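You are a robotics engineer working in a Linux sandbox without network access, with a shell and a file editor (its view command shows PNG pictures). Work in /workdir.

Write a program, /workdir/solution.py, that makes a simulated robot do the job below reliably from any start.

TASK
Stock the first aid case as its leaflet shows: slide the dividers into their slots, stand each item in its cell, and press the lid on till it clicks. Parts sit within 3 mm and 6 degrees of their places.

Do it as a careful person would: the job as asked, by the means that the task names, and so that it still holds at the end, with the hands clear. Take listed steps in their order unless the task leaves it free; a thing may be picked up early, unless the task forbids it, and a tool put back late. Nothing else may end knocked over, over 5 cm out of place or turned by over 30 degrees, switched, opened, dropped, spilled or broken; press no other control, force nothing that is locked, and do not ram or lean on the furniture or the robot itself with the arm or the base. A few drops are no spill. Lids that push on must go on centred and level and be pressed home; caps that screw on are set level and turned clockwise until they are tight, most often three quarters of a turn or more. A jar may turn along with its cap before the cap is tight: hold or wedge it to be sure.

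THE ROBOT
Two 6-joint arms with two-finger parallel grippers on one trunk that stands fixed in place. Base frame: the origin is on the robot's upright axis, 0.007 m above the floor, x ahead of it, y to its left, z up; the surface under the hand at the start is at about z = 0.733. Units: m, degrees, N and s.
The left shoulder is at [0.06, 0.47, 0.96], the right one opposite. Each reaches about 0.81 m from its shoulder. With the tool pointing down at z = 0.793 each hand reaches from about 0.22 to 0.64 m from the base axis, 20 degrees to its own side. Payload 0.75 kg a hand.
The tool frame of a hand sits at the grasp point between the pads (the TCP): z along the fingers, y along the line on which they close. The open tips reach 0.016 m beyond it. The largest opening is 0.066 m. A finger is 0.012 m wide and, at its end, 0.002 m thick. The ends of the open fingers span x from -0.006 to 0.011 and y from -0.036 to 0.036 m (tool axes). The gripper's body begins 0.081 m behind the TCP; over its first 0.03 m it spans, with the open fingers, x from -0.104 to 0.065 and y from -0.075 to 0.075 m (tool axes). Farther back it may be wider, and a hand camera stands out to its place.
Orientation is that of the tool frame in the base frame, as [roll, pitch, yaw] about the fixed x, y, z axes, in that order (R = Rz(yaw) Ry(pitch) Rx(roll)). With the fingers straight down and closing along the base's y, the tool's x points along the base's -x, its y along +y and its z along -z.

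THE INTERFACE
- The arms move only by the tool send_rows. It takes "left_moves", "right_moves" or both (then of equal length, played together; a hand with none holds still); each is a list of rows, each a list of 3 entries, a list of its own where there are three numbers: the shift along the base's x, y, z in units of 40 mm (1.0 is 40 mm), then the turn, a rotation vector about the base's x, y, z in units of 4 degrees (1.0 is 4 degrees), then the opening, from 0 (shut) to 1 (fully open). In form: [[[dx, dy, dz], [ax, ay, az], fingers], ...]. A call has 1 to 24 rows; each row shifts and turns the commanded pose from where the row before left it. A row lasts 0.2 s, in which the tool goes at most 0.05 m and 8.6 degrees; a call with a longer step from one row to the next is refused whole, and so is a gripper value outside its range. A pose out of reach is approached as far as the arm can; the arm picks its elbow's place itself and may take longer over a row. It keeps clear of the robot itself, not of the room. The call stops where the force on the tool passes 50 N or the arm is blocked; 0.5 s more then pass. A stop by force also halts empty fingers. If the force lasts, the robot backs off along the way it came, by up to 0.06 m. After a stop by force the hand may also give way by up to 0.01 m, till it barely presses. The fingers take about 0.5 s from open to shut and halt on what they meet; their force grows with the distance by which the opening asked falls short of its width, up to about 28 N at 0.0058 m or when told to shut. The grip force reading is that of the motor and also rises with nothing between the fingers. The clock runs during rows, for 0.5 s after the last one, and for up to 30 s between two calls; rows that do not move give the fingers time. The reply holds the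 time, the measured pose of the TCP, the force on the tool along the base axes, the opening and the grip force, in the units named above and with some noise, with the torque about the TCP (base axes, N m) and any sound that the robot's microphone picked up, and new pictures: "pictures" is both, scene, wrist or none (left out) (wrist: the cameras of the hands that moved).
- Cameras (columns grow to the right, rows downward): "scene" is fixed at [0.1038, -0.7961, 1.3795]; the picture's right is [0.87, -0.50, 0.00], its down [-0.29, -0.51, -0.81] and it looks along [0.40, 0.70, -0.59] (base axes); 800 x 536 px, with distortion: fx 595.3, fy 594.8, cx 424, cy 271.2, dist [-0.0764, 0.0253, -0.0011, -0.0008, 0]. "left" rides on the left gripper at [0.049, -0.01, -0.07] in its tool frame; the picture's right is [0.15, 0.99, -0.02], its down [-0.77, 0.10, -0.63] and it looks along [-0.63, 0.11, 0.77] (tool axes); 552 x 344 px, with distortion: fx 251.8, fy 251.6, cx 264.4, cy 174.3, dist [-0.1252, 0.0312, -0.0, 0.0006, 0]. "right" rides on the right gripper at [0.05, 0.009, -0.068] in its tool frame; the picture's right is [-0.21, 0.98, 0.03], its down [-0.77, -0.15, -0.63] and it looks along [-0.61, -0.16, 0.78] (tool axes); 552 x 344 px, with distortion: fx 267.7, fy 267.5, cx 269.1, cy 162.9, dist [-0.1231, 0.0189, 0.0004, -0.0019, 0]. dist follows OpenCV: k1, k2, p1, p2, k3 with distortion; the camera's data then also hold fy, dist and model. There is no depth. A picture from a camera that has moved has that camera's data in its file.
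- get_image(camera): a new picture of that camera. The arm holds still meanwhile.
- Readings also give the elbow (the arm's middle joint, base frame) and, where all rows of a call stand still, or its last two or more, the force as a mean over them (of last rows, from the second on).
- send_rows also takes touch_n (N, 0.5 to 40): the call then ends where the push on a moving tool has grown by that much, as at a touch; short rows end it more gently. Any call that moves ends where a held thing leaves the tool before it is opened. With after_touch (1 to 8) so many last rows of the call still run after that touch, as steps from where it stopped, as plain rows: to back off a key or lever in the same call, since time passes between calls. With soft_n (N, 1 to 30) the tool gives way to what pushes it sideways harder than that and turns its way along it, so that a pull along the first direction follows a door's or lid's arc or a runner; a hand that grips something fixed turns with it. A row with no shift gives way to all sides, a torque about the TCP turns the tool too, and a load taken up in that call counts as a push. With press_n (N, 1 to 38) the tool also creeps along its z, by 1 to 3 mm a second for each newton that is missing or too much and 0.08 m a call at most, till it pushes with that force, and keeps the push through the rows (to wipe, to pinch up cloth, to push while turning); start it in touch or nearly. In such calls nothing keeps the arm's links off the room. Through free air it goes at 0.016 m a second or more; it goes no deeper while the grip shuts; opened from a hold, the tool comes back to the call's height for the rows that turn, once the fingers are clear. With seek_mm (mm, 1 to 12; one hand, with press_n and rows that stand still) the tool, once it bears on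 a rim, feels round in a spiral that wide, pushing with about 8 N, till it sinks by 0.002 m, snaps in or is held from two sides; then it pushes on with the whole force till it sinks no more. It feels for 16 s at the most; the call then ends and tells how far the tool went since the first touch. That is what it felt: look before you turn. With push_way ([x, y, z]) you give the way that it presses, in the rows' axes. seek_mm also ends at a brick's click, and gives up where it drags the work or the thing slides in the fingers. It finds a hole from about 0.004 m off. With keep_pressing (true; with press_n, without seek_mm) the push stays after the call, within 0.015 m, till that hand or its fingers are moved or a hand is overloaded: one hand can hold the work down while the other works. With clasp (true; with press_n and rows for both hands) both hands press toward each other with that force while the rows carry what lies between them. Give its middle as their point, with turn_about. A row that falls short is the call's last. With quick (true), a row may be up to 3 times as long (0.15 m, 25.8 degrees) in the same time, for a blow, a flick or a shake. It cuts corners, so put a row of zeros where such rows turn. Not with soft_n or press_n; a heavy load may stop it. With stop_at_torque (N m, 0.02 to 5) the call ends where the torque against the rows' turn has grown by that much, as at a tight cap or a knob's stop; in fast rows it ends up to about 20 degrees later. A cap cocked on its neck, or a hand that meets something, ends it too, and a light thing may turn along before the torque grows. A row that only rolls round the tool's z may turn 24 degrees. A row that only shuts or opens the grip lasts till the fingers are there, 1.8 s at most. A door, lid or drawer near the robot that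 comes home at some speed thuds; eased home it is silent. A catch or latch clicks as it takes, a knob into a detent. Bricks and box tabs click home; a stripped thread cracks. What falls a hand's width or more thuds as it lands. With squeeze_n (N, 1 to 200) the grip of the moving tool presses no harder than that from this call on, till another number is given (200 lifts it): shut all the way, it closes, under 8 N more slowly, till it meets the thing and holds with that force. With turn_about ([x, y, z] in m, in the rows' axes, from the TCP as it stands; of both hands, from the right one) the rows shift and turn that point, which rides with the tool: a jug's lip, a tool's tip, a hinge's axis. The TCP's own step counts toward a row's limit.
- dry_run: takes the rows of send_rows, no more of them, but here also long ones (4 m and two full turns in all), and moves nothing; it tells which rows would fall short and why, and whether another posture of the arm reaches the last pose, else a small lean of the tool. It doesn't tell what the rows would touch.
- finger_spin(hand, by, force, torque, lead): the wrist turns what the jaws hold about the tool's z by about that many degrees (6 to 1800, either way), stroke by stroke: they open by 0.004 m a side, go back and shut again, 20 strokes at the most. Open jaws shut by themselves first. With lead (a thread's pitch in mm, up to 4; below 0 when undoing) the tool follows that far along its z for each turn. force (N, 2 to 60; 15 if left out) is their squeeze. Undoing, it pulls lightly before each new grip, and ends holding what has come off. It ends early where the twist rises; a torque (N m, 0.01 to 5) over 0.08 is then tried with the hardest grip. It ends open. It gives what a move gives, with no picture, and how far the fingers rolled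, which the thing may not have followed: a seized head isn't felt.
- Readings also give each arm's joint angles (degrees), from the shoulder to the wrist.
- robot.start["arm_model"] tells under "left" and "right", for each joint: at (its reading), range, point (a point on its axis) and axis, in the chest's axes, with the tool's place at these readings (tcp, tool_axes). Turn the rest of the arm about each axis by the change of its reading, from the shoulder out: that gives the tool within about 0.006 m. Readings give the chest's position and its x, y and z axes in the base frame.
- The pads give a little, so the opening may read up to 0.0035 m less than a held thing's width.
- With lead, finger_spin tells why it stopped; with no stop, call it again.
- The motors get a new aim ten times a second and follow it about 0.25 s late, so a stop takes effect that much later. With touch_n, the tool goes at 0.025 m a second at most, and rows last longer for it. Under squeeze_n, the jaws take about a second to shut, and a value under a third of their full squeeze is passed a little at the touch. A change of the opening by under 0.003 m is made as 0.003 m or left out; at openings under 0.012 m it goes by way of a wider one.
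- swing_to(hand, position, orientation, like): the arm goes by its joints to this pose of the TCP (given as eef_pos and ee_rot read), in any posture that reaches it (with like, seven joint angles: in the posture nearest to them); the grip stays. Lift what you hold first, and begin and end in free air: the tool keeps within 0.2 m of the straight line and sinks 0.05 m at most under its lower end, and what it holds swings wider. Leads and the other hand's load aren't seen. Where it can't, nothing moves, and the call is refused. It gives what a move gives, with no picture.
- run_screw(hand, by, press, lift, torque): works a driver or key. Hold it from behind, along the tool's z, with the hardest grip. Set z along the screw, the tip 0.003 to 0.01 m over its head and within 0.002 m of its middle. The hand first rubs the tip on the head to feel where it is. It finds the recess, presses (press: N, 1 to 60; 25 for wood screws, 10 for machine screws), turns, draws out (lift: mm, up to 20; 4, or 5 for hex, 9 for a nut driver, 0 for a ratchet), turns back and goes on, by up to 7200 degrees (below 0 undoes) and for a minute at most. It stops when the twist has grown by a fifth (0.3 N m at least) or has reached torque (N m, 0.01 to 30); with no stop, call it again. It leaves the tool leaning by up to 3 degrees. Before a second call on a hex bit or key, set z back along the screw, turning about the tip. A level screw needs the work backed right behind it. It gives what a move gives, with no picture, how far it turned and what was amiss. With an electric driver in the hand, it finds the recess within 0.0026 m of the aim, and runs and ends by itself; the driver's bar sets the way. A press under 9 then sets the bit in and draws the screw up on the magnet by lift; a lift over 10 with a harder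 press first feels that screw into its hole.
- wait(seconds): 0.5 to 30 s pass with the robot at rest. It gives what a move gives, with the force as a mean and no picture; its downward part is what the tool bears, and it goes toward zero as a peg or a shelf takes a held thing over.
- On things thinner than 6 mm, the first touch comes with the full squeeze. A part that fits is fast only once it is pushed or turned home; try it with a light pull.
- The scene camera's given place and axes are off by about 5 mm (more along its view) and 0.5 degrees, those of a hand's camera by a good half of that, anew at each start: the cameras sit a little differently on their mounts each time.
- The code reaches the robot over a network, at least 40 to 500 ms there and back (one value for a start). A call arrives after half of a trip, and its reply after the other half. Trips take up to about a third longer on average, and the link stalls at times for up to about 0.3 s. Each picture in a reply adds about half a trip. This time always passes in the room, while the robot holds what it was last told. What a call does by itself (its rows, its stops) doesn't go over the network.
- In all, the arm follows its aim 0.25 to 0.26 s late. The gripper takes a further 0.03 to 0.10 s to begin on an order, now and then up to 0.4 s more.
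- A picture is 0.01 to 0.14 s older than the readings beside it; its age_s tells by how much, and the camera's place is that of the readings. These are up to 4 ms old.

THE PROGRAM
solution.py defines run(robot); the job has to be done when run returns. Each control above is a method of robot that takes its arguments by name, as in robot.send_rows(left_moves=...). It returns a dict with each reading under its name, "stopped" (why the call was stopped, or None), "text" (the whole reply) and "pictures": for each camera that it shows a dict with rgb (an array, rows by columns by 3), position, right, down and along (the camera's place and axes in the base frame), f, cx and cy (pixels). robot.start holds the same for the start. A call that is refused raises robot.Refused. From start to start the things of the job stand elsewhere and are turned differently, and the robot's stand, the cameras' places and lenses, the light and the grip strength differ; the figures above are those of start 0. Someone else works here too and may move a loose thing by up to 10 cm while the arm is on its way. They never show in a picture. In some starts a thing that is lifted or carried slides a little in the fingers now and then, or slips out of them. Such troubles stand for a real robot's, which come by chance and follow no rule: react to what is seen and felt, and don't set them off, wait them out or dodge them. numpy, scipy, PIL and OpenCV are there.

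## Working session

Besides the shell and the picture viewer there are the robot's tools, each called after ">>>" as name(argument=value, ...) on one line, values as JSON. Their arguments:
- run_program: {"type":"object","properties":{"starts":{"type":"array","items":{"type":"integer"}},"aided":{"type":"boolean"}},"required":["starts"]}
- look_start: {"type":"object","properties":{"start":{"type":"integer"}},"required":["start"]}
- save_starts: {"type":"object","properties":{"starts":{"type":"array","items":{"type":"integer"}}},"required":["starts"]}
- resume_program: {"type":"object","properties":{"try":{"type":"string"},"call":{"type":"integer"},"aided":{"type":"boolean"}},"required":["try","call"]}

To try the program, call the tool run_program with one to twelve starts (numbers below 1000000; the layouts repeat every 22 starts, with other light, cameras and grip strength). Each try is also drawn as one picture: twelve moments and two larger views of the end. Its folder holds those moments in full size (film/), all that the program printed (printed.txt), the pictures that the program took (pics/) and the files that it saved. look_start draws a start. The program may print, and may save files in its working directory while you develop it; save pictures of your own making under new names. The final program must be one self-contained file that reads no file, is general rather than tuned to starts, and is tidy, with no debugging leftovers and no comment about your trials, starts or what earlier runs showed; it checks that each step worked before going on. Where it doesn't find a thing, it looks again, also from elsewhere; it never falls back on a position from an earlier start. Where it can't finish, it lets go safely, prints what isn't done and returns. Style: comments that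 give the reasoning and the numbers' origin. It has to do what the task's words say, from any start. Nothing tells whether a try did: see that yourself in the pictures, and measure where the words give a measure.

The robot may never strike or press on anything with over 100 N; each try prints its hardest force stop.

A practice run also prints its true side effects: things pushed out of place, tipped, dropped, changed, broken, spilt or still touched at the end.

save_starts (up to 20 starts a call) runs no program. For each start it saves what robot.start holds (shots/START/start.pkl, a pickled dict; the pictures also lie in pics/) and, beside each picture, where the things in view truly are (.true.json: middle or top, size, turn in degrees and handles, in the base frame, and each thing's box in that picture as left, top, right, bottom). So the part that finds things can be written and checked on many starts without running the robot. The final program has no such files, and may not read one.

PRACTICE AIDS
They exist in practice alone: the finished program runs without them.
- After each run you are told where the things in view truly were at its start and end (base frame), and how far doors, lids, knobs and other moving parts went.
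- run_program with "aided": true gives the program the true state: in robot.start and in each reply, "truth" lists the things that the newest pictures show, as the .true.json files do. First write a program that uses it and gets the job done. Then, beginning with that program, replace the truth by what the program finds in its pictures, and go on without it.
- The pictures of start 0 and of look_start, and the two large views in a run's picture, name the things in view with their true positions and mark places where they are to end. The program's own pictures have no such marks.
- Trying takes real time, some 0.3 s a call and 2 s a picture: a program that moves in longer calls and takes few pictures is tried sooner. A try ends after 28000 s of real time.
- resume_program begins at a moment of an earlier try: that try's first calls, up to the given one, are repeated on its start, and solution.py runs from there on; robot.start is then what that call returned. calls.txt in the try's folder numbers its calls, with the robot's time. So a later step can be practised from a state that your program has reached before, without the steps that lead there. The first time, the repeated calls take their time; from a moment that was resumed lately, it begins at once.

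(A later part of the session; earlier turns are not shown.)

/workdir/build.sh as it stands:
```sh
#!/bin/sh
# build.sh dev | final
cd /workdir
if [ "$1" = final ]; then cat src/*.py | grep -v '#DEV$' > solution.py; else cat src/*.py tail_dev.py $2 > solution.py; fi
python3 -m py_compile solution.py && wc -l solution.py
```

```bash
cd /workdir && cat src/20_vision.py src/40_case.py src/42_leaflet.py
```

```text
# ----------------------------------------------------------------------------
# Seeing: known shapes are matched to the pictures' edges; colour only tells them apart
# ----------------------------------------------------------------------------

# Hue and its leeway (degrees), least and most saturation, with the case's white as neutral.
COLOURS = {
    'white': (0, 180, 0.0, 0.16), 'rib': (0, 180, 0.0, 0.3), 'finger': (0, 180, 0.0, 1.0),
    'clear': (0, 180, 0.0, 0.35), 'label': (0, 180, 0.0, 0.3),
    'grey': (0, 180, 0.0, 0.09), 'black': (0, 180, 0.0, 0.25), 'orange': (26, 10, 0.48, 1.0),
    'red': (3, 10, 0.42, 1.0), 'pink': (328, 22, 0.17, 0.55), 'brown': (16, 12, 0.3, 0.8),
    'beige': (36, 12, 0.18, 0.42), 'yellow': (52, 12, 0.3, 1.0), 'green': (127, 14, 0.25, 1.0),
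    'teal': (180, 14, 0.33, 1.0), 'blue': (216, 11, 0.33, 1.0), 'purple': (276, 13, 0.22, 1.0),
}
DARKNESS = {'finger': 2, 'rib': 1}      # darker than the background, and than white
GRID = 1.5 * MM                         # of the maps seen from above


def sample(image, pixels, method=cv2.INTER_LINEAR):
    """The image's values at a two-dimensional array of pixel positions."""
    return cv2.remap(image, pixels.astype(np.float32), None, method, borderMode=cv2.BORDER_REPLICATE)


def likeness(rgb, colour):
    """How well each pixel goes with the colour, from 0 to 1."""
    hue, saturation, _ = cv2.split(cv2.cvtColor(np.maximum(rgb, 0) + np.float32(6), cv2.COLOR_RGB2HSV))
    middle, leeway, least, most = COLOURS[colour]
    off_hue = np.maximum(np.abs(wrap(hue - middle, 360)) - leeway, 0) / 10
    off_saturation = np.maximum(np.maximum(least - saturation, saturation - most), 0) / 0.08
    return np.exp(-off_hue ** 2 - off_saturation ** 2)


class View:
    """A picture from a hand's camera, and where that hand was."""

    def __init__(self, arm, picture):
        self.arm, self.angles, self.gap = arm, arm.angles, arm.gap
        self.raw = np.asarray(picture['rgb'])
        self.focal = np.array([picture['f'], picture['fy']])
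        self.centre = np.array([picture['cx'], picture['cy']])
        self.distortion = np.array(picture['dist'], float)
        self.refresh()

    def refresh(self, tool=None):
        """Takes up what is known by now of the arm and its camera."""
        self.rgb = (self.raw / self.arm.white).astype(np.float32)
        self.tool = self.arm.true_pose(self.angles) if tool is None else tool
        self.frame = self.tool @ self.arm.mount
        self.eye = self.frame[:3, 3]
        self.fingers = make_fingers(round(self.gap / MM)).at(self.tool)

    def project(self, points):
        local = carry(inverse(self.frame), points)
        x, y = np.moveaxis(local[..., :2] / np.maximum(local[..., 2:], 1e-4), -1, 0)
        k1, k2, p1, p2, k3 = self.distortion
        r2 = np.minimum(x * x + y * y, 3.0)     # the lens model holds only a little beyond the corners
        gain = 1 + r2 * (k1 + r2 * (k2 + r2 * k3)) + 2 * (p1 * np.clip(y, -2, 2) + p2 * np.clip(x, -2, 2))
        return np.stack([x * gain + p2 * r2, y * gain + p1 * r2], -1) * self.focal + self.centre

    def rays(self, pixels):
        flat = cv2.undistortPointsIter(((pixels - self.centre) / self.focal).reshape(-1, 1, 2), np.eye(3),
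                                       self.distortion, None, None, (3, 20, 1e-7))[:, 0]
        return unit(np.c_[flat, np.ones(len(flat))]) @ self.frame[:3, :3].T

    def holds(self, pixels, border=3):
        return np.all((pixels > border) & (pixels < np.array(self.raw.shape[1::-1]) - 1 - border), -1)

    def open_sight(self):
        """At a quarter of the picture's size: 1 where the fingers aren't in the way."""
        pixels = np.stack(np.meshgrid(*[np.arange(0.0, size, 4) for size in self.raw.shape[1::-1]]), -1)
        clear = np.isinf(cast([self.fingers], self.eye, self.rays(pixels))[0])
        return cv2.erode(clear.reshape(pixels.shape[:2]).astype(np.float32), np.ones((3, 3)))

    def rectified(self, points):
        """The picture drawn on a grid of points, and where it really shows them."""
        pixels = self.project(points)
        return sample(self.rgb, pixels), sample(self.open_sight, pixels / 4) * self.holds(pixels)


class Outline:
    """Points on the edges of a thing that show in a view, some pixels apart."""

    def __init__(self, view, thing, others):
        self.view, self.count = view, 0
        ends = thing.outline(view.eye)
        lengths = np.linalg.norm(np.cross(*unit(ends - view.eye).swapaxes(0, 1)), axis=1) * view.focal[0]
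        points, along = spaced(ends, lengths, np.clip(lengths.sum() / 300, 2, 6))
        pixels = view.project(points)
        inside = view.holds(pixels)
        if not inside.any():
            return
        points, along, pixels = points[inside], along[inside], pixels[inside]
        slopes = (view.project(points[:, None] + 1e-5 * np.eye(3)) - pixels[:, None]) / 1e-5
        normals = unit(np.einsum('nk,nkj->nj', along, slopes))[:, ::-1] * [1, -1]
        across = pixels + np.array([-1.5, -0.1, 0.1, 1.5])[:, None, None] * normals
        hiders = [] if thing.name == 'fingers' else [view.fingers, *others]
        depths, colours = (a.reshape(4, -1) for a in cast([thing], view.eye, view.rays(across)))
        hidden = cast(hiders, view.eye, view.rays(pixels + (across[::3] - pixels) * 2))[0].reshape(2, -1)
        distances = np.linalg.norm(points - view.eye, axis=1)
        # An edge shows where the colour changes or the surface bends, unless another lies too near.
        bent = np.abs(depths[0] + depths[3] - 2 * distances) > 0.5 * distances / view.focal[0]
        keep = (depths[1:3].max(0) > distances - MM) & (depths[1:3].min(0) > distances - 3 * MM)
        keep &= (hidden.min(0) > distances) & (colours[0] == colours[1]) & (colours[2] == colours[3])
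        keep &= (bent | (colours[0] != colours[3])) & np.all(colours != 'hidden', 0) & np.any(colours != '', 0)
        keep &= (colours[0] != colours[3]) | ~np.isin(colours[0], list(DARKNESS))
        self.count, self.pixels, self.normals = keep.sum(), pixels[keep], normals[keep]
        self.colours, self.points = colours[::3, keep], points[keep]
        shifts = np.einsum('nkj,nj->nk', slopes[keep], self.normals)
        self.terms = np.c_[shifts, np.cross(self.points - thing.place, shifts)]     # pixels per step

    def edges(self, reach):
        """Along each normal: offsets, the contrast of an edge there (or 0), and how well its colours fit."""
        offsets = np.arange(-reach - 1.5, reach + 1.6, 0.5)
        strips = sample(self.view.rgb, self.pixels[:, None] + offsets[:, None] * self.normals[:, None],
                        cv2.INTER_CUBIC)
        change = ndimage.gaussian_filter1d(strips, 1.2, axis=1, order=1, mode='nearest')[:, 3:-3]
        contrast = np.linalg.norm(change, axis=2)
        fitting = np.ones_like(contrast)
        for before, after in set(zip(*self.colours)):
            rows = (self.colours[0] == before) & (self.colours[1] == after)
            for colour, other, part in ((before, after, slice(0, -6)), (after, before, slice(6, None))):
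                like = likeness(strips[rows, part], colour or other)
                fitting[rows] *= 0.2 + 0.8 * (like if colour else 1 - like)
            fitting[rows] *= change[rows].sum(2) * (DARKNESS.get(before, 0) - DARKNESS.get(after, 0)) >= 0
        low, peak, high = contrast[:, :-2], contrast[:, 1:-1], contrast[:, 2:]
        between = np.clip(0.25 * (low - high) / np.minimum(low - 2 * peak + high, -1e-6), -0.25, 0.25)
        return offsets[4:-4] + between, peak * ((peak >= high) & (peak > low) & (peak > 3)), fitting[:, 1:-1]

    def search(self, reach):
        """How far along each normal the likeliest edge lies, and how well its colours fit (0 for none)."""
        offsets, contrast, fitting = self.edges(reach)
        best = np.arange(self.count), (np.sqrt(contrast) * fitting * np.exp(-(offsets / reach) ** 2 / 2)).argmax(1)
        return offsets[best], fitting[best] * (contrast[best] > 0)


def outlines_of(thing, views, others):
    return [outline for view in views if (outline := Outline(view, thing, others)).count]


def spaced(ends, lengths, spacing):
    """Evenly spaced points on line segments, and the segments' directions there."""
    totals = np.cumsum(lengths)
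    marks = np.arange(spacing / 2, totals[-1], spacing)
    edge = np.searchsorted(totals, marks)
    along = ends[edge, 1] - ends[edge, 0]
    return ends[edge, 0] + along * ((totals[edge] - marks) / lengths[edge])[:, None], unit(along)


ON_TABLE = np.diag([10 * MM, 10 * MM, 1.5 * MM, 0, 0, 10 * DEG])
ANYHOW = np.diag(spread(20 * MM, 5 * DEG))


class Fit:
    """A thing moved till its edges lie on those in the views.

    The columns of `freedom` are the steps by which its pose may be off. `support` is the share of
    its outline that the pictures confirm, `covariance` how well that fixes its pose.
    """

    def __init__(self, thing, views, others=(), freedom=ON_TABLE, reaches=(5, 3, 2), amounts=(0,) * 6):
        self.views, self.others, self.thing = views, others, thing.at(nudged(thing.frame, freedom @ amounts))
        self.guess = thing.frame  #DEV
        for reach in reaches:
            self.support, self.merit, self.count, self.covariance = 0.0, 0.0, 0, freedom @ freedom.T
            if not (outlines := outlines_of(self.thing, views, others)):
                return
            terms = np.concatenate([outline.terms for outline in outlines]) @ freedom
            offsets, fitting = map(np.concatenate, zip(*(outline.search(reach) for outline in outlines)))
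            offsets, self.count = offsets + terms @ amounts, len(terms)
            # Neighbours err alike, so a view counts as 40 points at most, good to half a pixel.
            worth = (fitting > 0) * min(1, 40 * len(outlines) / self.count) / 0.5 ** 2
            for scale in np.array([0.6, 0.4, 0.3, 0.2, 0.2]) * reach:
                weights = worth / (1 + ((offsets - terms @ amounts) / scale) ** 2)
                normal = terms.T @ (terms * weights[:, None]) + np.eye(6)
                amounts = np.linalg.solve(normal, terms.T @ (weights * offsets))
            self.thing.frame = nudged(thing.frame, freedom @ amounts)
            self.covariance = freedom @ np.linalg.solve(normal, freedom.T)
            hits = np.exp(-((offsets - terms @ amounts) / 1.2) ** 2) / (self.count + 5)
            self.support, self.merit = hits @ (fitting > 0), hits @ np.sqrt(fitting) - unlikelihood(amounts)

    def colouring(self):
        """How well the pixels that the thing covers go with its colours."""
        total, count = 0.0, 1e-9
        for view in self.views:
            for colour, rgb in covered(view, self.thing, self.others).items():
                total, count = total + likeness(rgb[None], colour).sum(), count + len(rgb)
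        return total / count

    @property
    def quality(self):
        return self.support * self.colouring

    @property
    def evidence(self):
        """Also counts how much is in view, as any straight edge confirms a sliver of a big thing."""
        return (self.support - 0.25) * self.colouring * self.count

    @property
    def confirmed(self):
        """Stray edges alone give a support of 0.2 to 0.4."""
        return self.support > 0.42 and self.colouring > 0.3 and self.quality > 0.24


def unlikelihood(amounts):
    return 0.015 * np.log1p(np.square(amounts)).sum(-1)


def best_fit(thing, views, others, freedom):
    """A fit that isn't caught by stray edges: a swarm of poses settles on ever less blurred ones."""
    starts = [np.zeros(6)]
    if outlines := outlines_of(thing, views, others):
        terms = np.concatenate([outline.terms for outline in outlines]) @ freedom
        reach = int(np.clip(2 * np.linalg.norm(terms, axis=1).mean(), 8, 48))
        _, contrast, fitting = map(np.concatenate, zip(*(outline.edges(reach) for outline in outlines)))
        chance = np.random.default_rng(0)
        rows = chance.permutation(len(terms))[:250]
        terms, marks = terms[rows], np.pad(np.sqrt(fitting * np.minimum(contrast / 8, 1))[rows], ((0, 0), (9, 9)))
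        swarms = chance.normal(size=(6, 200, 6)) * np.linspace(0.4, 1.4, 6)[:, None, None]
        for blur in np.geomspace(reach / 5, 0.8, 12):
            size = 2 * int(3 * blur) + 1
            hill = np.exp(-np.linspace(-1.5, 1.5, size) ** 2)[None] - 1
            blurred = ndimage.grey_dilation(marks, structure=hill, mode='constant')
            cells = np.clip((2 * swarms @ terms.T + marks.shape[1] / 2).astype(int), 0, marks.shape[1] - 1)
            scores = blurred[np.arange(len(terms)), cells].mean(2) - unlikelihood(swarms)
            fittest = np.take_along_axis(swarms, np.argsort(-scores)[:, :20, None], 1)
            scatter = np.linalg.cholesky(np.linalg.inv(12 * terms.T @ terms / len(terms) / blur ** 2 + 4 * np.eye(6)))
            swarms = np.tile(fittest, (1, 10, 1)) + chance.normal(size=swarms.shape) @ scatter.T
        for start in fittest[np.argsort(-scores.max(1))[:4], 0]:
            if np.all(np.abs((starts - start) @ terms.T).mean(1) > 0.7):
                starts.append(start)
    return max((Fit(thing, views, others, freedom, (4, 3, 2), start) for start in starts), key=lambda fit: fit.merit)


def covered(view, thing, others=()):
    """For each of the thing's colours, samples of the picture where that colour should show."""
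    corners = np.clip(view.project(carry(thing.frame, thing.corners)), 0, np.array(view.raw.shape[1::-1]) - 1)
    pixels = np.stack(np.meshgrid(*np.linspace(corners.min(0), corners.max(0), 36).T), -1)
    rays = view.rays(pixels)
    depths, colours = cast([thing], view.eye, rays)
    shown = (depths < cast([view.fingers, *others], view.eye, rays)[0]) & (colours != 'hidden')
    rgb = sample(view.rgb, pixels).reshape(-1, 3)
    return {colour: rgb[shown & (colours == colour)] for colour in set(colours[shown])}


class Scan:
    """Looks for shapes in a square of the table, in the views redrawn as from above.

    A thing's top edges fall on each other in all views when these are drawn at the edges' height.
    """

    def __init__(self, views, middle, half_width):
        self.views, self.levels = views, {}
        steps = np.arange(-half_width, half_width, GRID)
        self.places = np.stack(np.meshgrid(middle[0] + steps, middle[1] + steps, indexing='ij'), -1)

    def level(self, height):
        """Each view at that height with its share in each cell, and the edges' mean orientation."""
        key = round(height / (2 * MM))
        if key not in self.levels:
            points = np.dstack([self.places, np.full(self.places.shape[:2], key * 2 * MM)])
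            images, shown = zip(*(view.rectified(points) for view in self.views))
            shares = (np.array(shown) / (np.sum(shown, 0) + 0.4)).astype(np.float32)
            edges = 0
            for image, share in zip(images, shares):
                smooth = cv2.GaussianBlur(np.log(image + 25), (0, 0), 0.7)
                slope = cv2.Sobel(smooth, -1, 0, 1) + 1j * cv2.Sobel(smooth, -1, 1, 0)
                edges = edges + share * (slope ** 2).sum(2) / ((np.abs(slope) ** 2).sum(2) + 0.1)
            self.levels[key] = images, shares, cv2.GaussianBlur(np.dstack([edges.real, edges.imag]), (0, 0), 0.8)
        return self.levels[key]

    @staticmethod
    def summed(image, offsets, weights):
        """For each cell, the weighted sum of the image at these offsets (complex) from it."""
        cells = np.round(np.array([offsets.real, offsets.imag]) / GRID).astype(int)
        half = np.abs(cells).max(1, keepdims=True)
        kernel = np.zeros(2 * half[:, 0] + 1, np.float32)
        np.add.at(kernel, tuple(cells + half), weights)
        return cv2.filter2D(image, -1, kernel, borderType=cv2.BORDER_CONSTANT)

    def candidates(self, thing, yaws, count):
        """The likeliest poses of the thing, which is given at its height over the base's origin."""
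        eye, sign = 1000 * UP, thing.sign.at(thing.frame)
        ends = sign.outline(eye)
        rim, along = spaced(ends, np.linalg.norm(np.diff(ends[..., :2], axis=1)[:, 0], axis=1), GRID)
        beside = rim + np.array([-0.5, 0.5])[:, None, None] * MM * unit(np.cross(along, UP))
        depths, colours = (a.reshape(2, -1) for a in cast([sign], eye, unit(beside.reshape(-1, 3) - eye)))
        tops = np.maximum(eye[2] - depths, 0)
        shows = (colours[0] != colours[1]) | (np.abs(tops[0] - tops[1]) > 4 * MM)
        shows &= np.abs(tops.max(0) - rim[:, 2]) < MM
        rim, normals = rim[shows], unit(along[shows, :2]) @ [1j, -1]
        layers = [(rim[part, :2] @ [1, 1j], normals[part] ** 2 / len(rim), self.level(rim[part, 2].mean())[2])
                  for part in by_height(rim, 8 * MM)]
        body = sign.inner_points
        fills = []
        for part in by_height(body, 12 * MM):
            images, shares, _ = self.level(body[part, 2].mean())
            like = sum(share * likeness(image, thing.colour) for image, share in zip(images, shares))
            fills.append((body[part, :2] @ [1, 1j], like))
        scores = []
        for turn in np.exp(1j * np.asarray(yaws)):
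            edges = sum(self.summed(image[..., 0], points * turn, (weights * turn ** 2).real)
                        + self.summed(image[..., 1], points * turn, (weights * turn ** 2).imag)
                        for points, weights, image in layers)
            colour = sum(self.summed(like, points * turn, 1 / len(body)) for points, like in fills)
            scores.append(edges * (0.05 + colour))
        best, which = np.max(scores, 0), np.argmax(scores, 0)
        peaks = np.argwhere((best == ndimage.maximum_filter(best, 11)) & (best > 0))
        peaks = sorted(map(tuple, peaks), key=lambda cell: -best[cell])[:count]
        self.scores = [best[cell] for cell in peaks]  #DEV
        return [thing.at(upright(*self.places[cell], 0, yaws[which[cell]]) @ thing.frame) for cell in peaks]


def by_height(points, step):
    """Masks that sort the points into layers from the top down; scant layers are left out."""
    layers = ((points[:, 2].max() - points[:, 2]) // step).astype(int)
    return [layers == k for k in np.flatnonzero(np.bincount(layers) > 0.1 * len(points))]


# ----------------------------------------------------------------------------
# The case, which also serves as the target that both arms are calibrated on
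# ----------------------------------------------------------------------------

JOLTED = np.diag([5 * MM, 5 * MM, 4 * MM, 0.8 * DEG, 0.8 * DEG, 2 * DEG])


class CaseTracker:
    """Where the case is, and the zeros of the twelve joints that make all views of it agree.

    The case stands level, so it also gives the true vertical and the table's height.
    """

    def __init__(self, arms):
        self.arms = arms
        self.seated = {}        # for each seat that is filled, the part as it sits in the case
        zeros = np.tile([1, 1, 1.2, 2.2, 2.2, 2.2], 2) * DEG
        self.estimate = Estimate(np.r_[np.zeros(12), 0.5, 0.08, 0.74, -90 * DEG], np.r_[zeros, 1, 1, 8 * MM, 1])
        self.publish()

    @property
    def table(self):
        return self.estimate.mean[14]

    def publish(self):
        self.case = CASE.at(upright(*self.estimate.mean[12:]))
        for arm, zeros in zip(self.arms, self.estimate.mean[:12].reshape(2, 6)):
            arm.zeros = zeros.copy()

    def doubt(self, shift, turn, frame=None):
        """The case may have been moved by so much, from where it was or from this pose."""
        if frame is not None:
            self.estimate.mean[[12, 13, 15]] = *frame[:2, 3], yaw_of(frame)
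        self.estimate.loosen(slice(12, 16), [shift, shift, 0, turn])
        self.publish()

    def contents(self, frame):
        return [part.at(frame @ part.frame) for part in self.seated.values()]

    def fit(self, view, frame, others, reaches=(3, 2)):
        return Fit(CASE.at(frame), [view], [*others, *self.contents(frame)], ANYHOW, reaches)

    def match(self, view, frame, others, margin=0.005):
        """The best fit near this pose. The ribs repeat, so one unit to either side is tried too."""
        frame = best_fit(CASE.at(frame), [view], [*others, *self.contents(frame)], JOLTED).thing.frame
        fit = self.fit(view, frame, others)
        while True:
            beside = [self.fit(view, fit.thing.frame @ pose((side * PITCH * MM, 0, 0)), others) for side in (-1, 1)]
            best = max(beside, key=lambda fit: fit.quality)
            if best.quality < fit.quality + margin:
                return fit
            fit = best

    def search(self, view, half_width, others):
        """The best fits so far around; an arm not yet calibrated sees the case higher or lower."""
        scan, yaws = Scan([view], self.case.place, half_width), yaw_of(self.case.frame) + np.arange(-60, 61, 3) * DEG
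        guesses = [guess.frame for height in self.table + np.array([-14, 0, 14]) * MM
                   for guess in scan.candidates(CASE.at(pose((0, 0, height))), yaws, 3)]
        fits = sorted((self.fit(view, guess, others, (6, 4, 2)) for guess in guesses),
                      key=lambda fit: fit.quality * fit.count ** 0.5)
        return [self.match(view, fit.thing.frame, others) for fit in fits[-2:] if fit.count > 80]

    def absorb(self, view, fit):
        """Takes in a sighting, unless it has the case off the table or tilted."""
        tool, jacobian = view.arm.chain.forward(view.angles + view.arm.zeros)
        lever = np.eye(6)
        lever[:3, 3:] = np.cross(np.eye(3), fit.thing.place - tool[:3, 3]).T
        terms = np.zeros((6, 16))
        first = 6 * self.arms.index(view.arm)
        terms[:, first:first + 6] = -lever @ jacobian
        terms[[0, 1, 2, 5], [12, 13, 14, 15]] = 1
        noise = fit.covariance + lever @ np.diag(spread(0.5 * MM, 0.15 * DEG) ** 2) @ lever.T
        miss = step_to(self.case.frame, fit.thing.frame)
        note('   surprise %.1f' % self.estimate.surprise(terms, miss, noise))  #DEV
        if self.estimate.surprise(terms, miss, noise) > 6:      # it has been moved
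            self.doubt(0.05, 20 * DEG)
        if self.estimate.surprise(terms, miss, noise) > 14:
            return False
        self.estimate.update(terms, miss, noise)
        self.publish()
        view.refresh()
        return True


# ----------------------------------------------------------------------------
# The leaflet
# ----------------------------------------------------------------------------

def seat_at(row, units):
    """The pose, in the case, of a part whose middle is so many units from the row's left end."""
    return pose(np.array([(units - UNITS / 2) * PITCH, row * ROW, FLOOR]) * MM)


def read_drawing(view, leaflet):
    """The dividers and the items, each at its seat, from the drawing; None if it isn't clear.

    The items fill both rows from end to end, so the order is sought whose colours fit best.
    """
    def shade(xs, ys):
        points = np.stack(np.meshgrid(xs, ys, 0.0), -1)[:, :, 0] * PANEL_SCALE
        rgb, shown = view.rectified(carry(leaflet.frame @ PANEL, points))
        return rgb.mean((0, 1)), shown.mean()

    light, visible = shade(np.linspace(-0.12, 0.12, 60), np.linspace(-0.06, 0.06, 30))
    lengths = {item.name: int(np.ceil(item.size[0] / MM / PITCH)) for item in ITEMS}

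    @functools.lru_cache(maxsize=None)
    def cell(item, filled):
        row, first = (FAR, NEAR)[filled // UNITS], filled % UNITS
        last = first + lengths[item.name]
        seat, steps = seat_at(row, (first + last) / 2), np.linspace(-0.31, 0.31, 9)
        ink = shade(seat[0, 3] + steps * item.size[0], seat[1, 3] + steps * item.size[1])[0] / light
        misfit = np.sum((ink - INKS[item.colour]) ** 2) if last <= UNITS else np.inf
        return misfit, (item.at(seat),) + (DIVIDER.at(seat_at(row, last)),) * (last < UNITS)

    @functools.lru_cache(maxsize=None)
    def best(items, filled):
        orders = [(cell(item, filled), best(items - {item}, filled + lengths[item.name])) for item in items]
        return min(((one[0] + rest[0], one[1] + rest[1]) for one, rest in orders),
                   key=lambda order: order[0], default=(0, ()))

    misfit, seats = best(frozenset(ITEMS), 0)
    note('leaflet misfit %.3f' % misfit, visible)  #DEV
    if misfit > 0.3 or visible < 0.97:
        return None
    # The fingers sink into the soft roll, so they wouldn't pass its neighbour: it is the first item to go in.
    return sorted(seats, key=lambda seat: (seat.kind is not DIVIDER, not seat.soft))
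```

```bash
cd /workdir && cat stop_at.txt && ./build.sh dev && df -h /workdir | tail -1 && du -sh runs
```

```text
-1
2174 solution.py
/dev/vda        252G   14G   69G  17% /
12G	runs
```

>>> run_program(starts=[132,138,142,148,150,153,145,144], aided=true)

```text
start 132: the program ran to its end; ended at 1039 s after 442 calls; force stops 0; side effects: none; picture: runs/046_start132/film.png
truly, at the start (base frame, m): first aid case middle [0.492, 0.014, 0.751], turned -85.0 degrees; case divider middle [0.328, -0.207, 0.759], turned -82.0 degrees; case divider middle [0.338, -0.269, 0.759], turned 93.0 degrees; case divider middle [0.34, -0.345, 0.759], turned 95.0 degrees; case divider middle [0.345, -0.409, 0.759], turned -87.0 degrees; case divider middle [0.397, -0.212, 0.759], turned 95.0 degrees; case divider middle [0.409, -0.285, 0.759], turned 99.0 degrees; case divider middle [0.382, -0.326, 0.759], turned 91.0 degrees; case divider middle [0.413, -0.404, 0.759], turned 95.0 degrees; eye wash bottle middle [0.325, 0.208, 0.77], turned -135.0 degrees; burn gel jar middle [0.336, 0.39, 0.764], turned 94.0 degrees; bandage strip box middle [0.482, 0.225, 0.769], turned -83.0 degrees; gauze pad box middle [0.456, 0.418, 0.765], turned -165.0 degrees; elastic bandage middle [0.407, 0.246, 0.764]; exam glove box middle [0.476, 0.319, 0.767], turned 62.0 degrees; iodine bottle middle [0.388, 0.347, 0.771], turned -101.0 degrees
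truly, at the end (base frame, m): first aid case middle [0.406, -0.003, 0.751], turned -40.0 degrees; case divider middle [0.39, 0.056, 0.761], turned -40.0 degrees; case divider middle [0.467, -0.007, 0.761], turned 140.0 degrees; case divider middle [0.442, -0.077, 0.761], turned 141.0 degrees; case divider middle [0.365, -0.013, 0.761], turned -40.0 degrees; case divider middle [0.429, 0.025, 0.761], turned 140.0 degrees; case divider middle [0.506, -0.04, 0.761], turned 140.0 degrees; case divider middle [0.384, -0.03, 0.761], turned 140.0 degrees; case divider middle [0.326, 0.019, 0.761], turned 140.0 degrees; eye wash bottle middle [0.306, 0.034, 0.773], turned -145.0 degrees; burn gel jar middle [0.345, 0.001, 0.767], turned 66.0 degrees; bandage strip box middle [0.374, -0.023, 0.772], turned -40.0 degrees; gauze pad box middle [0.414, -0.055, 0.768], turned 141.0 degrees; elastic bandage middle [0.461, -0.092, 0.766]; exam glove box middle [0.361, 0.08, 0.77], turned -40.0 degrees; iodine bottle middle [0.41, 0.04, 0.774], turned -67.0 degrees
The case is stocked and its lid has clicked home.
calls 442 cpu 101

start 138: the program ran to its end; ended at 1080 s after 460 calls; force stops 0; side effects: none; picture: runs/046_start138/film.png
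truly, at the start (base frame, m): first aid case middle [0.481, 0.113, 0.76], turned -85.0 degrees; case divider middle [0.287, -0.081, 0.768], turned 71.0 degrees; case divider middle [0.282, -0.163, 0.768], turned 89.0 degrees; case divider middle [0.281, -0.243, 0.768], turned 98.0 degrees; case divider middle [0.28, -0.291, 0.768], turned 89.0 degrees; case divider middle [0.343, -0.122, 0.768], turned 88.0 degrees; case divider middle [0.327, -0.149, 0.768], turned 83.0 degrees; case divider middle [0.354, -0.242, 0.768], turned 91.0 degrees; case divider middle [0.345, -0.279, 0.768], turned 98.0 degrees; eye wash bottle middle [0.311, 0.333, 0.78], turned 130.0 degrees; burn gel jar middle [0.402, 0.531, 0.774], turned 97.0 degrees; bandage strip box middle [0.416, 0.316, 0.779], turned 78.0 degrees; gauze pad box middle [0.478, 0.524, 0.775], turned -95.0 degrees; elastic bandage middle [0.328, 0.416, 0.774]; exam glove box middle [0.478, 0.402, 0.777], turned -177.0 degrees; iodine bottle middle [0.337, 0.528, 0.781], turned -128.0 degrees
truly, at the end (base frame, m): first aid case middle [0.366, 0.029, 0.76], turned -2.0 degrees; case divider middle [0.317, 0.066, 0.77], turned -2.0 degrees; case divider middle [0.339, -0.005, 0.77], turned 178.0 degrees; case divider middle [0.365, -0.006, 0.77], turned 178.0 degrees; case divider middle [0.44, -0.008, 0.77], turned 178.0 degrees; case divider middle [0.467, 0.062, 0.77], turned 178.0 degrees; case divider middle [0.417, 0.063, 0.77], turned -2.0 degrees; case divider middle [0.367, 0.064, 0.77], turned 178.0 degrees; case divider middle [0.289, -0.004, 0.77], turned 178.0 degrees; eye wash bottle middle [0.264, -0.003, 0.782], turned 127.0 degrees; burn gel jar middle [0.314, -0.003, 0.776], turned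 46.0 degrees; bandage strip box middle [0.35, -0.004, 0.781], turned 177.0 degrees; gauze pad box middle [0.402, -0.007, 0.777], turned 177.0 degrees; elastic bandage middle [0.464, -0.007, 0.775]; exam glove box middle [0.279, 0.068, 0.779], turned 176.0 degrees; iodine bottle middle [0.342, 0.067, 0.783], turned -145.0 degrees
The case is stocked and its lid has clicked home.
calls 460 cpu 109

start 142: the program ran to its end; ended at 1018 s after 442 calls; force stops 0; side effects: none; picture: runs/046_start142/film.png
truly, at the start (base frame, m): first aid case middle [0.452, -0.003, 0.753], turned -101.0 degrees; case divider middle [0.285, -0.203, 0.76], turned 90.0 degrees; case divider middle [0.277, -0.279, 0.76], turned 84.0 degrees; case divider middle [0.274, -0.325, 0.76], turned 66.0 degrees; case divider middle [0.281, -0.389, 0.76], turned 99.0 degrees; case divider middle [0.354, -0.2, 0.76], turned 79.0 degrees; case divider middle [0.339, -0.268, 0.76], turned 91.0 degrees; case divider middle [0.342, -0.327, 0.76], turned 71.0 degrees; case divider middle [0.33, -0.414, 0.76], turned 84.0 degrees; eye wash bottle middle [0.408, 0.336, 0.772], turned 128.0 degrees; burn gel jar middle [0.317, 0.433, 0.766], turned 68.0 degrees; bandage strip box middle [0.397, 0.229, 0.771], turned 74.0 degrees; gauze pad box middle [0.491, 0.417, 0.767], turned -32.0 degrees; elastic bandage middle [0.331, 0.233, 0.765]; exam glove box middle [0.584, 0.322, 0.765], turned 78.0 degrees; iodine bottle middle [0.322, 0.358, 0.773], turned -131.0 degrees
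truly, at the end (base frame, m): first aid case middle [0.377, 0.037, 0.753], turned 45.0 degrees; case divider middle [0.353, 0.062, 0.762], turned -135.0 degrees; case divider middle [0.401, 0.013, 0.762], turned -135.0 degrees; case divider middle [0.455, 0.065, 0.762], turned -135.0 degrees; case divider middle [0.384, -0.006, 0.762], turned -135.0 degrees; case divider middle [0.317, 0.026, 0.762], turned -135.0 degrees; case divider middle [0.388, 0.097, 0.762], turned -135.0 degrees; case divider middle [0.423, 0.133, 0.762], turned -135.0 degrees; case divider middle [0.348, -0.04, 0.762], turned -135.0 degrees; eye wash bottle middle [0.331, -0.058, 0.774], turned -157.0 degrees; burn gel jar middle [0.367, -0.023, 0.768], turned 10.0 degrees; bandage strip box middle [0.392, 0.002, 0.773], turned -135.0 degrees; gauze pad box middle [0.428, 0.038, 0.769], turned -135.0 degrees; elastic bandage middle [0.473, 0.082, 0.767]; exam glove box middle [0.289, 0.0, 0.771], turned 45.0 degrees; iodine bottle middle [0.335, 0.043, 0.775], turned 155.0 degrees
The case is stocked and its lid has clicked home.
calls 442 cpu 100

start 148: the program ran to its end; ended at 1146 s after 501 calls; force stops 0; side effects: none; picture: runs/046_start148/film.png
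truly, at the start (base frame, m): first aid case middle [0.459, 0.116, 0.752], turned -80.0 degrees; case divider middle [0.368, -0.126, 0.759], turned 91.0 degrees; case divider middle [0.388, -0.233, 0.759], turned 109.0 degrees; case divider middle [0.399, -0.276, 0.759], turned 102.0 degrees; case divider middle [0.399, -0.323, 0.759], turned 108.0 degrees; case divider middle [0.437, -0.111, 0.759], turned 101.0 degrees; case divider middle [0.457, -0.219, 0.759], turned 91.0 degrees; case divider middle [0.459, -0.287, 0.759], turned 98.0 degrees; case divider middle [0.47, -0.339, 0.759], turned 101.0 degrees; eye wash bottle middle [0.361, 0.332, 0.771], turned 136.0 degrees; burn gel jar middle [0.256, 0.437, 0.765], turned -120.0 degrees; bandage strip box middle [0.445, 0.333, 0.77], turned -18.0 degrees; gauze pad box middle [0.406, 0.466, 0.766], turned 99.0 degrees; elastic bandage middle [0.345, 0.422, 0.764]; exam glove box middle [0.423, 0.393, 0.768], turned -168.0 degrees; iodine bottle middle [0.298, 0.363, 0.772], turned 55.0 degrees
truly, at the end (base frame, m): first aid case middle [0.354, 0.04, 0.752], turned -70.0 degrees; case divider middle [0.37, 0.099, 0.761], turned 110.0 degrees; case divider middle [0.312, 0.052, 0.761], turned 110.0 degrees; case divider middle [0.321, 0.028, 0.761], turned 110.0 degrees; case divider middle [0.347, -0.042, 0.761], turned 110.0 degrees; case divider middle [0.387, 0.052, 0.761], turned 110.0 degrees; case divider middle [0.404, 0.005, 0.761], turned 110.0 degrees; case divider middle [0.422, -0.042, 0.761], turned 110.0 degrees; case divider middle [0.296, 0.099, 0.761], turned 110.0 degrees; eye wash bottle middle [0.287, 0.122, 0.773], turned 108.0 degrees; burn gel jar middle [0.305, 0.075, 0.767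], turned -162.0 degrees; bandage strip box middle [0.317, 0.041, 0.772], turned -71.0 degrees; gauze pad box middle [0.334, -0.006, 0.768], turned 110.0 degrees; elastic bandage middle [0.356, -0.066, 0.766]; exam glove box middle [0.359, 0.134, 0.77], turned 110.0 degrees; iodine bottle middle [0.378, 0.076, 0.774], turned 31.0 degrees
The case is stocked and its lid has clicked home.
calls 501 cpu 119

start 150: the program ran to its end; ended at 1036 s after 351 calls; force stops 0; side effects: none; picture: runs/046_start150/film.png
truly, at the start (base frame, m): first aid case middle [0.498, 0.106, 0.767], turned -62.0 degrees; case divider middle [0.379, -0.151, 0.775], turned 102.0 degrees; case divider middle [0.403, -0.209, 0.775], turned 129.0 degrees; case divider middle [0.427, -0.291, 0.775], turned 111.0 degrees; case divider middle [0.444, -0.333, 0.775], turned 117.0 degrees; case divider middle [0.452, -0.155, 0.775], turned 119.0 degrees; case divider middle [0.459, -0.232, 0.775], turned 103.0 degrees; case divider middle [0.463, -0.258, 0.775], turned 98.0 degrees; case divider middle [0.524, -0.339, 0.775], turned 111.0 degrees; eye wash bottle middle [0.292, 0.314, 0.787], turned -23.0 degrees; burn gel jar middle [0.342, 0.498, 0.781], turned -1.0 degrees; bandage strip box middle [0.462, 0.318, 0.786], turned 46.0 degrees; gauze pad box middle [0.416, 0.51, 0.782], turned -106.0 degrees; elastic bandage middle [0.296, 0.469, 0.78]; exam glove box middle [0.441, 0.404, 0.784], turned 110.0 degrees; iodine bottle middle [0.347, 0.422, 0.788], turned -82.0 degrees
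truly, at the end (base frame, m): first aid case middle [0.358, 0.038, 0.767], turned -69.0 degrees; case divider middle [0.426, -0.043, 0.777], turned 111.0 degrees; case divider middle [0.298, 0.096, 0.777], turned 111.0 degrees; case divider middle [0.316, 0.049, 0.777], turned 111.0 degrees; case divider middle [0.373, 0.097, 0.777], turned -70.0 degrees; case divider middle [0.409, 0.004, 0.777], turned 111.0 degrees; case divider middle [0.325, 0.026, 0.777], turned 111.0 degrees; case divider middle [0.351, -0.045, 0.777], turned 111.0 degrees; case divider middle [0.391, 0.051, 0.777], turned 111.0 degrees; burn gel jar middle [0.342, 0.498, 0.781], turned -1.0 degrees; gauze pad box middle [0.416, 0.51, 0.782], turned -106.0 degrees; elastic bandage middle [0.362, -0.069, 0.781]; exam glove box middle [0.441, 0.404, 0.784], turned 110.0 degrees; iodine bottle middle [0.347, 0.422, 0.788], turned -82.0 degrees; cotton ball jar middle [0.28, 0.373, 0.781], turned 136.0 degrees; cold spray can middle [0.367, 0.37, 0.789], turned -179.0 degrees
Trying again, as the elastic bandage is not where it was.
Trying again, as the elastic bandage is not where it was.
Trying again, as the elastic bandage is not where it was.
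Trying again, as the elastic bandage is not where it was.
Trying again, as the elastic bandage is not where it was.
Trying again, as the elastic bandage is not where it was.
Not done, as the elastic bandage would not go into its place. Still to be put in place: elastic bandage, exam glove box, iodine bottle, cotton ball jar, cold spray can, alcohol wipe box, eye wash bottle, burn gel jar, bandage strip box, gauze pad box, lid.
calls 351 cpu 238

start 153: the program ran to its end; ended at 1107 s after 478 calls; force stops 0; side effects: none; picture: runs/046_start153/film.png
truly, at the start (base frame, m): first aid case middle [0.478, 0.18, 0.764], turned -90.0 degrees; case divider middle [0.358, -0.052, 0.772], turned 97.0 degrees; case divider middle [0.381, -0.098, 0.772], turned -71.0 degrees; case divider middle [0.362, -0.164, 0.772], turned 83.0 degrees; case divider middle [0.383, -0.242, 0.772], turned -81.0 degrees; case divider middle [0.425, -0.043, 0.772], turned 98.0 degrees; case divider middle [0.434, -0.106, 0.772], turned 97.0 degrees; case divider middle [0.444, -0.18, 0.772], turned 107.0 degrees; case divider middle [0.453, -0.245, 0.772], turned 108.0 degrees; eye wash bottle middle [0.28, 0.399, 0.784], turned -25.0 degrees; burn gel jar middle [0.263, 0.456, 0.778], turned 57.0 degrees; bandage strip box middle [0.366, 0.36, 0.783], turned -82.0 degrees; gauze pad box middle [0.431, 0.562, 0.779], turned -135.0 degrees; elastic bandage middle [0.263, 0.519, 0.777]; exam glove box middle [0.447, 0.496, 0.781], turned -152.0 degrees; iodine bottle middle [0.371, 0.505, 0.785], turned -86.0 degrees
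truly, at the end (base frame, m): first aid case middle [0.373, 0.097, 0.764], turned 11.0 degrees; case divider middle [0.317, 0.122, 0.774], turned 11.0 degrees; case divider middle [0.465, 0.149, 0.774], turned 11.0 degrees; case divider middle [0.416, 0.14, 0.774], turned -169.0 degrees; case divider middle [0.453, 0.076, 0.774], turned 11.0 degrees; case divider middle [0.367, 0.132, 0.774], turned -169.0 degrees; case divider middle [0.306, 0.048, 0.774], turned -169.0 degrees; case divider middle [0.355, 0.057, 0.774], turned -169.0 degrees; case divider middle [0.38, 0.062, 0.774], turned -169.0 degrees; eye wash bottle middle [0.281, 0.044, 0.786], turned -85.0 degrees; burn gel jar middle [0.33, 0.052, 0.78], turned 56.0 degrees; bandage strip box middle [0.367, 0.06, 0.785], turned 10.0 degrees; gauze pad box middle [0.417, 0.068, 0.781], turned -170.0 degrees; elastic bandage middle [0.478, 0.082, 0.779]; exam glove box middle [0.28, 0.116, 0.783], turned -170.0 degrees; iodine bottle middle [0.343, 0.127, 0.787], turned 2.0 degrees
Trying again, as the eye wash bottle is not where it was.
The case is stocked and its lid has clicked home.
calls 478 cpu 101

start 145: the program ran to its end; ended at 1189 s after 453 calls; force stops 0; side effects: none; picture: runs/046_start145/film.png
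truly, at the start (base frame, m): first aid case middle [0.492, 0.231, 0.758], turned -68.0 degrees; case divider middle [0.379, -0.034, 0.765], turned 112.0 degrees; case divider middle [0.363, -0.071, 0.765], turned 103.0 degrees; case divider middle [0.372, -0.132, 0.765], turned 95.0 degrees; case divider middle [0.407, -0.194, 0.765], turned 79.0 degrees; case divider middle [0.425, -0.004, 0.765], turned 88.0 degrees; case divider middle [0.449, -0.093, 0.765], turned 101.0 degrees; case divider middle [0.464, -0.154, 0.765], turned 111.0 degrees; case divider middle [0.454, -0.228, 0.765], turned -90.0 degrees; eye wash bottle middle [0.279, 0.474, 0.777], turned -136.0 degrees; burn gel jar middle [0.262, 0.57, 0.771], turned -137.0 degrees; bandage strip box middle [0.403, 0.398, 0.776], turned 104.0 degrees; gauze pad box middle [0.437, 0.487, 0.772], turned 8.0 degrees; elastic bandage middle [0.371, 0.471, 0.771]; exam glove box middle [0.424, 0.604, 0.774], turned 95.0 degrees; iodine bottle middle [0.33, 0.578, 0.778], turned 101.0 degrees
truly, at the end (base frame, m): first aid case middle [0.381, 0.106, 0.758], turned 9.0 degrees; case divider middle [0.474, 0.157, 0.767], turned -170.0 degrees; case divider middle [0.362, 0.067, 0.767], turned -171.0 degrees; case divider middle [0.375, 0.141, 0.767], turned -171.0 degrees; case divider middle [0.425, 0.149, 0.767], turned -170.0 degrees; case divider middle [0.326, 0.132, 0.767], turned -171.0 degrees; case divider middle [0.313, 0.059, 0.767], turned -171.0 degrees; case divider middle [0.387, 0.071, 0.767], turned -171.0 degrees; case divider middle [0.461, 0.084, 0.767], turned 9.0 degrees; eye wash bottle middle [0.289, 0.054, 0.779], turned -141.0 degrees; burn gel jar middle [0.338, 0.062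, 0.773], turned -171.0 degrees; bandage strip box middle [0.374, 0.069, 0.778], turned -170.0 degrees; gauze pad box middle [0.423, 0.077, 0.774], turned 9.0 degrees; elastic bandage middle [0.485, 0.086, 0.772]; exam glove box middle [0.289, 0.127, 0.776], turned 9.0 degrees; iodine bottle middle [0.351, 0.136, 0.78], turned 142.0 degrees
The case is stocked and its lid has clicked home.
calls 453 cpu 102

start 144: the program ran to its end; ended at 1060 s after 450 calls; force stops 0; side effects: none; picture: runs/046_start144/film.png
truly, at the start (base frame, m): first aid case middle [0.533, 0.135, 0.767], turned -82.0 degrees; case divider middle [0.4, -0.086, 0.775], turned 91.0 degrees; case divider middle [0.4, -0.137, 0.775], turned 93.0 degrees; case divider middle [0.395, -0.205, 0.775], turned 96.0 degrees; case divider middle [0.393, -0.263, 0.775], turned 99.0 degrees; case divider middle [0.454, -0.073, 0.775], turned 87.0 degrees; case divider middle [0.477, -0.157, 0.775], turned 92.0 degrees; case divider middle [0.474, -0.237, 0.775], turned 72.0 degrees; case divider middle [0.456, -0.297, 0.775], turned 83.0 degrees; eye wash bottle middle [0.434, 0.376, 0.787], turned -127.0 degrees; burn gel jar middle [0.465, 0.523, 0.781], turned 114.0 degrees; bandage strip box middle [0.543, 0.363, 0.786], turned -102.0 degrees; gauze pad box middle [0.529, 0.544, 0.782], turned 144.0 degrees; elastic bandage middle [0.368, 0.33, 0.781]; exam glove box middle [0.526, 0.43, 0.784], turned 102.0 degrees; iodine bottle middle [0.433, 0.478, 0.788], turned 38.0 degrees
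truly, at the end (base frame, m): first aid case middle [0.43, 0.049, 0.767], turned 3.0 degrees; case divider middle [0.428, 0.084, 0.777], turned -177.0 degrees; case divider middle [0.378, 0.081, 0.777], turned -177.0 degrees; case divider middle [0.407, 0.012, 0.777], turned -177.0 degrees; case divider middle [0.507, 0.017, 0.777], turned -177.0 degrees; case divider middle [0.479, 0.086, 0.777], turned -177.0 degrees; case divider middle [0.528, 0.089, 0.777], turned -178.0 degrees; case divider middle [0.357, 0.01, 0.777], turned -178.0 degrees; case divider middle [0.432, 0.014, 0.777], turned -177.0 degrees; eye wash bottle middle [0.332, 0.008, 0.789], turned -138.0 degrees; burn gel jar middle [0.383, 0.011, 0.783], turned 55.0 degrees; bandage strip box middle [0.417, 0.013, 0.788], turned -177.0 degrees; gauze pad box middle [0.468, 0.016, 0.784], turned -177.0 degrees; elastic bandage middle [0.531, 0.019, 0.782]; exam glove box middle [0.34, 0.079, 0.786], turned -177.0 degrees; iodine bottle middle [0.405, 0.084, 0.79], turned -3.0 degrees
The case is stocked and its lid has clicked home.
calls 450 cpu 103
```

```bash
cd /workdir && python3 sm.py 046 | cut -c1-170 | head -90
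```

```text
== 046_start132
  306 in hand [-3.8 -0.3 0.9 -0.4 8.7 -0.8 | alcohol w l c3.5 L35
  315 SEAT alcohol wipe box [2.2 -1.4 0.4 -0.3 -0.7 -0.5] s0.87 c0.75 | alcohol w l c3.5 L35
  317 UNSEATED alcohol wipe box | alcohol w l c3.5 L35
  420 CASE NOT SEEN | lid r c1.6 L10
  442 FINAL gau[1.8,0.1] ela[-0.9,1.6] | 
== 046_start138
  29 CASE NOT SEEN | 
  30 surprise 36.0 | 
  366 in hand [-2.5 -0.3 4.2 0.2 -0.4 0.1 | eye wash  l c0.5 L0
  383 in hand [0.4 -0.2 -6.1 -0. -0.4 0.7 | burn gel  l c0.5 L5
  460 FINAL bur[-1.1,1.7] ban[-2.6,1.7] ela[-1.0,1.9] iod[-0.1,2.2] | 
== 046_start142
  227 surprise 8.7 | divider r c0.4 L0
  234 surprise 8.9 | divider r c0.4 L0
  442 FINAL | 
== 046_start144
  395 SEAT bandage strip box [-2.3 -0.3 -0.3 -0. -0.3 0.6] s0.84 c0.90 | bandage s l c1.0 L10
  450 FINAL ban[-2.3,-0.2] iod[1.8,1.1] | 
== 046_start145
  453 FINAL ela[-0.7,-1.8] | 
== 046_start148
  301 fit held s0.48 c0.93 n162 | iodine bo l c0.6 L0
  364 SEAT alcohol wipe box [-1.8 -2.1 -0.5 -0.3 0.2 -0.7] s0.86 c0.98 | alcohol w l c2.3 L20
  366 UNSEATED alcohol wipe box | alcohol w l c2.3 L20
  483 LID FAILED | lid r c2.8 L22
  501 FINAL exa[0.9,1.7] | 
== 046_start150
  240 SEAT elastic bandage [-2.7 -1.2 -0.4 -0. -1.2 -1.4] s0.61 c0.85 | elastic b l c1.9 L15
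  242 UNSEATED elastic bandage | elastic b l c1.9 L15
  264 UNSEATED elastic bandage | elastic b r c1.0 L0
  285 UNSEATED elastic bandage | elastic b r c1.2 L0
  286 MISHAP the elastic bandage is not where it was | elastic b r c2.5 L30
  286 SEARCH ['elastic bandage'] [381.8 -77.4 874.8] | elastic b r c2.5 L30
  289 SEARCH ['elastic bandage'] [527. -223.8 747.1] | elastic b r c2.5 L30
  293 fit before s0.36 c0.47 n172 | elastic b r c3.0 L45
  293 MISHAP the elastic bandage is not where it was | elastic b r c3.0 L45
  293 SEARCH ['elastic bandage'] [275.7 -100.8 865.7] | elastic b r c3.0 L45
  298 fit before s0.38 c0.72 n109 | elastic b r c0.8 L0
  298 MISHAP the elastic bandage is not where it was | elastic b r c0.8 L0
  298 SEARCH ['elastic bandage'] [349.7 -48.1 868.4] | elastic b r c0.8 L0
  326 UNSEATED elastic bandage | elastic b r c1.5 L10
  326 SEARCH ['elastic bandage'] [325.6 -116.1 875.4] | elastic b r c1.5 L10
  329 SEARCH ['elastic bandage'] [528.1 -222.4 754.8] | elastic b r c1.5 L10
  333 fit before s0.30 c0.82 n213 | elastic b r c8.1 L80
  333 shift [-7.6 -0.3 0.2 0. -0.1 -1.7] | elastic b r c8.1 L80
  333 MISHAP the elastic bandage is not where it was | elastic b r c8.1 L80
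  335 SEARCH ['elastic bandage'] [330.9 -53.6 891.4] | elastic b r c8.1 L80
  339 fit before s0.46 c0.35 n132 | elastic b r c1.8 L10
  339 MISHAP the elastic bandage is not where it was | elastic b r c1.8 L10
  339 SEARCH ['elastic bandage'] [330.9 -103.4 860.8] | elastic b r c1.8 L10
  342 SEARCH ['elastic bandage'] [527.9 -222.2 755.2] | elastic b r c1.8 L10
  347 fit before s0.28 c0.69 n235 | elastic b r c7.8 L100
  347 MISHAP the elastic bandage is not where it was | elastic b r c7.8 L100
  351 FINAL bur[-386.0,182.7,-1.8] gau[-458.5,256.2,-2.0]y-37 ela[1.5,1.0] exa[-225.5,171.9,-2.0] iod[-338.1,90.3,-1.9] cot[-365.9,10.3,-1.8] col[-382.4 | 
== 046_start153
  282 SEAT elastic bandage [-2. 1.5 -1. 0. 0.9 -4.6] s0.77 c0.99 | elastic b l c1.0 L10
  370 fit before s0.09 c0.04 n173 | eye wash  l c0.6 L5
  370 MISHAP the eye wash bottle is not where it was | eye wash  l c0.6 L5
  370 SEARCH ['eye wash bottle'] [255.4 408.1 864.9] | eye wash  l c0.6 L5
  478 FINAL | 
```

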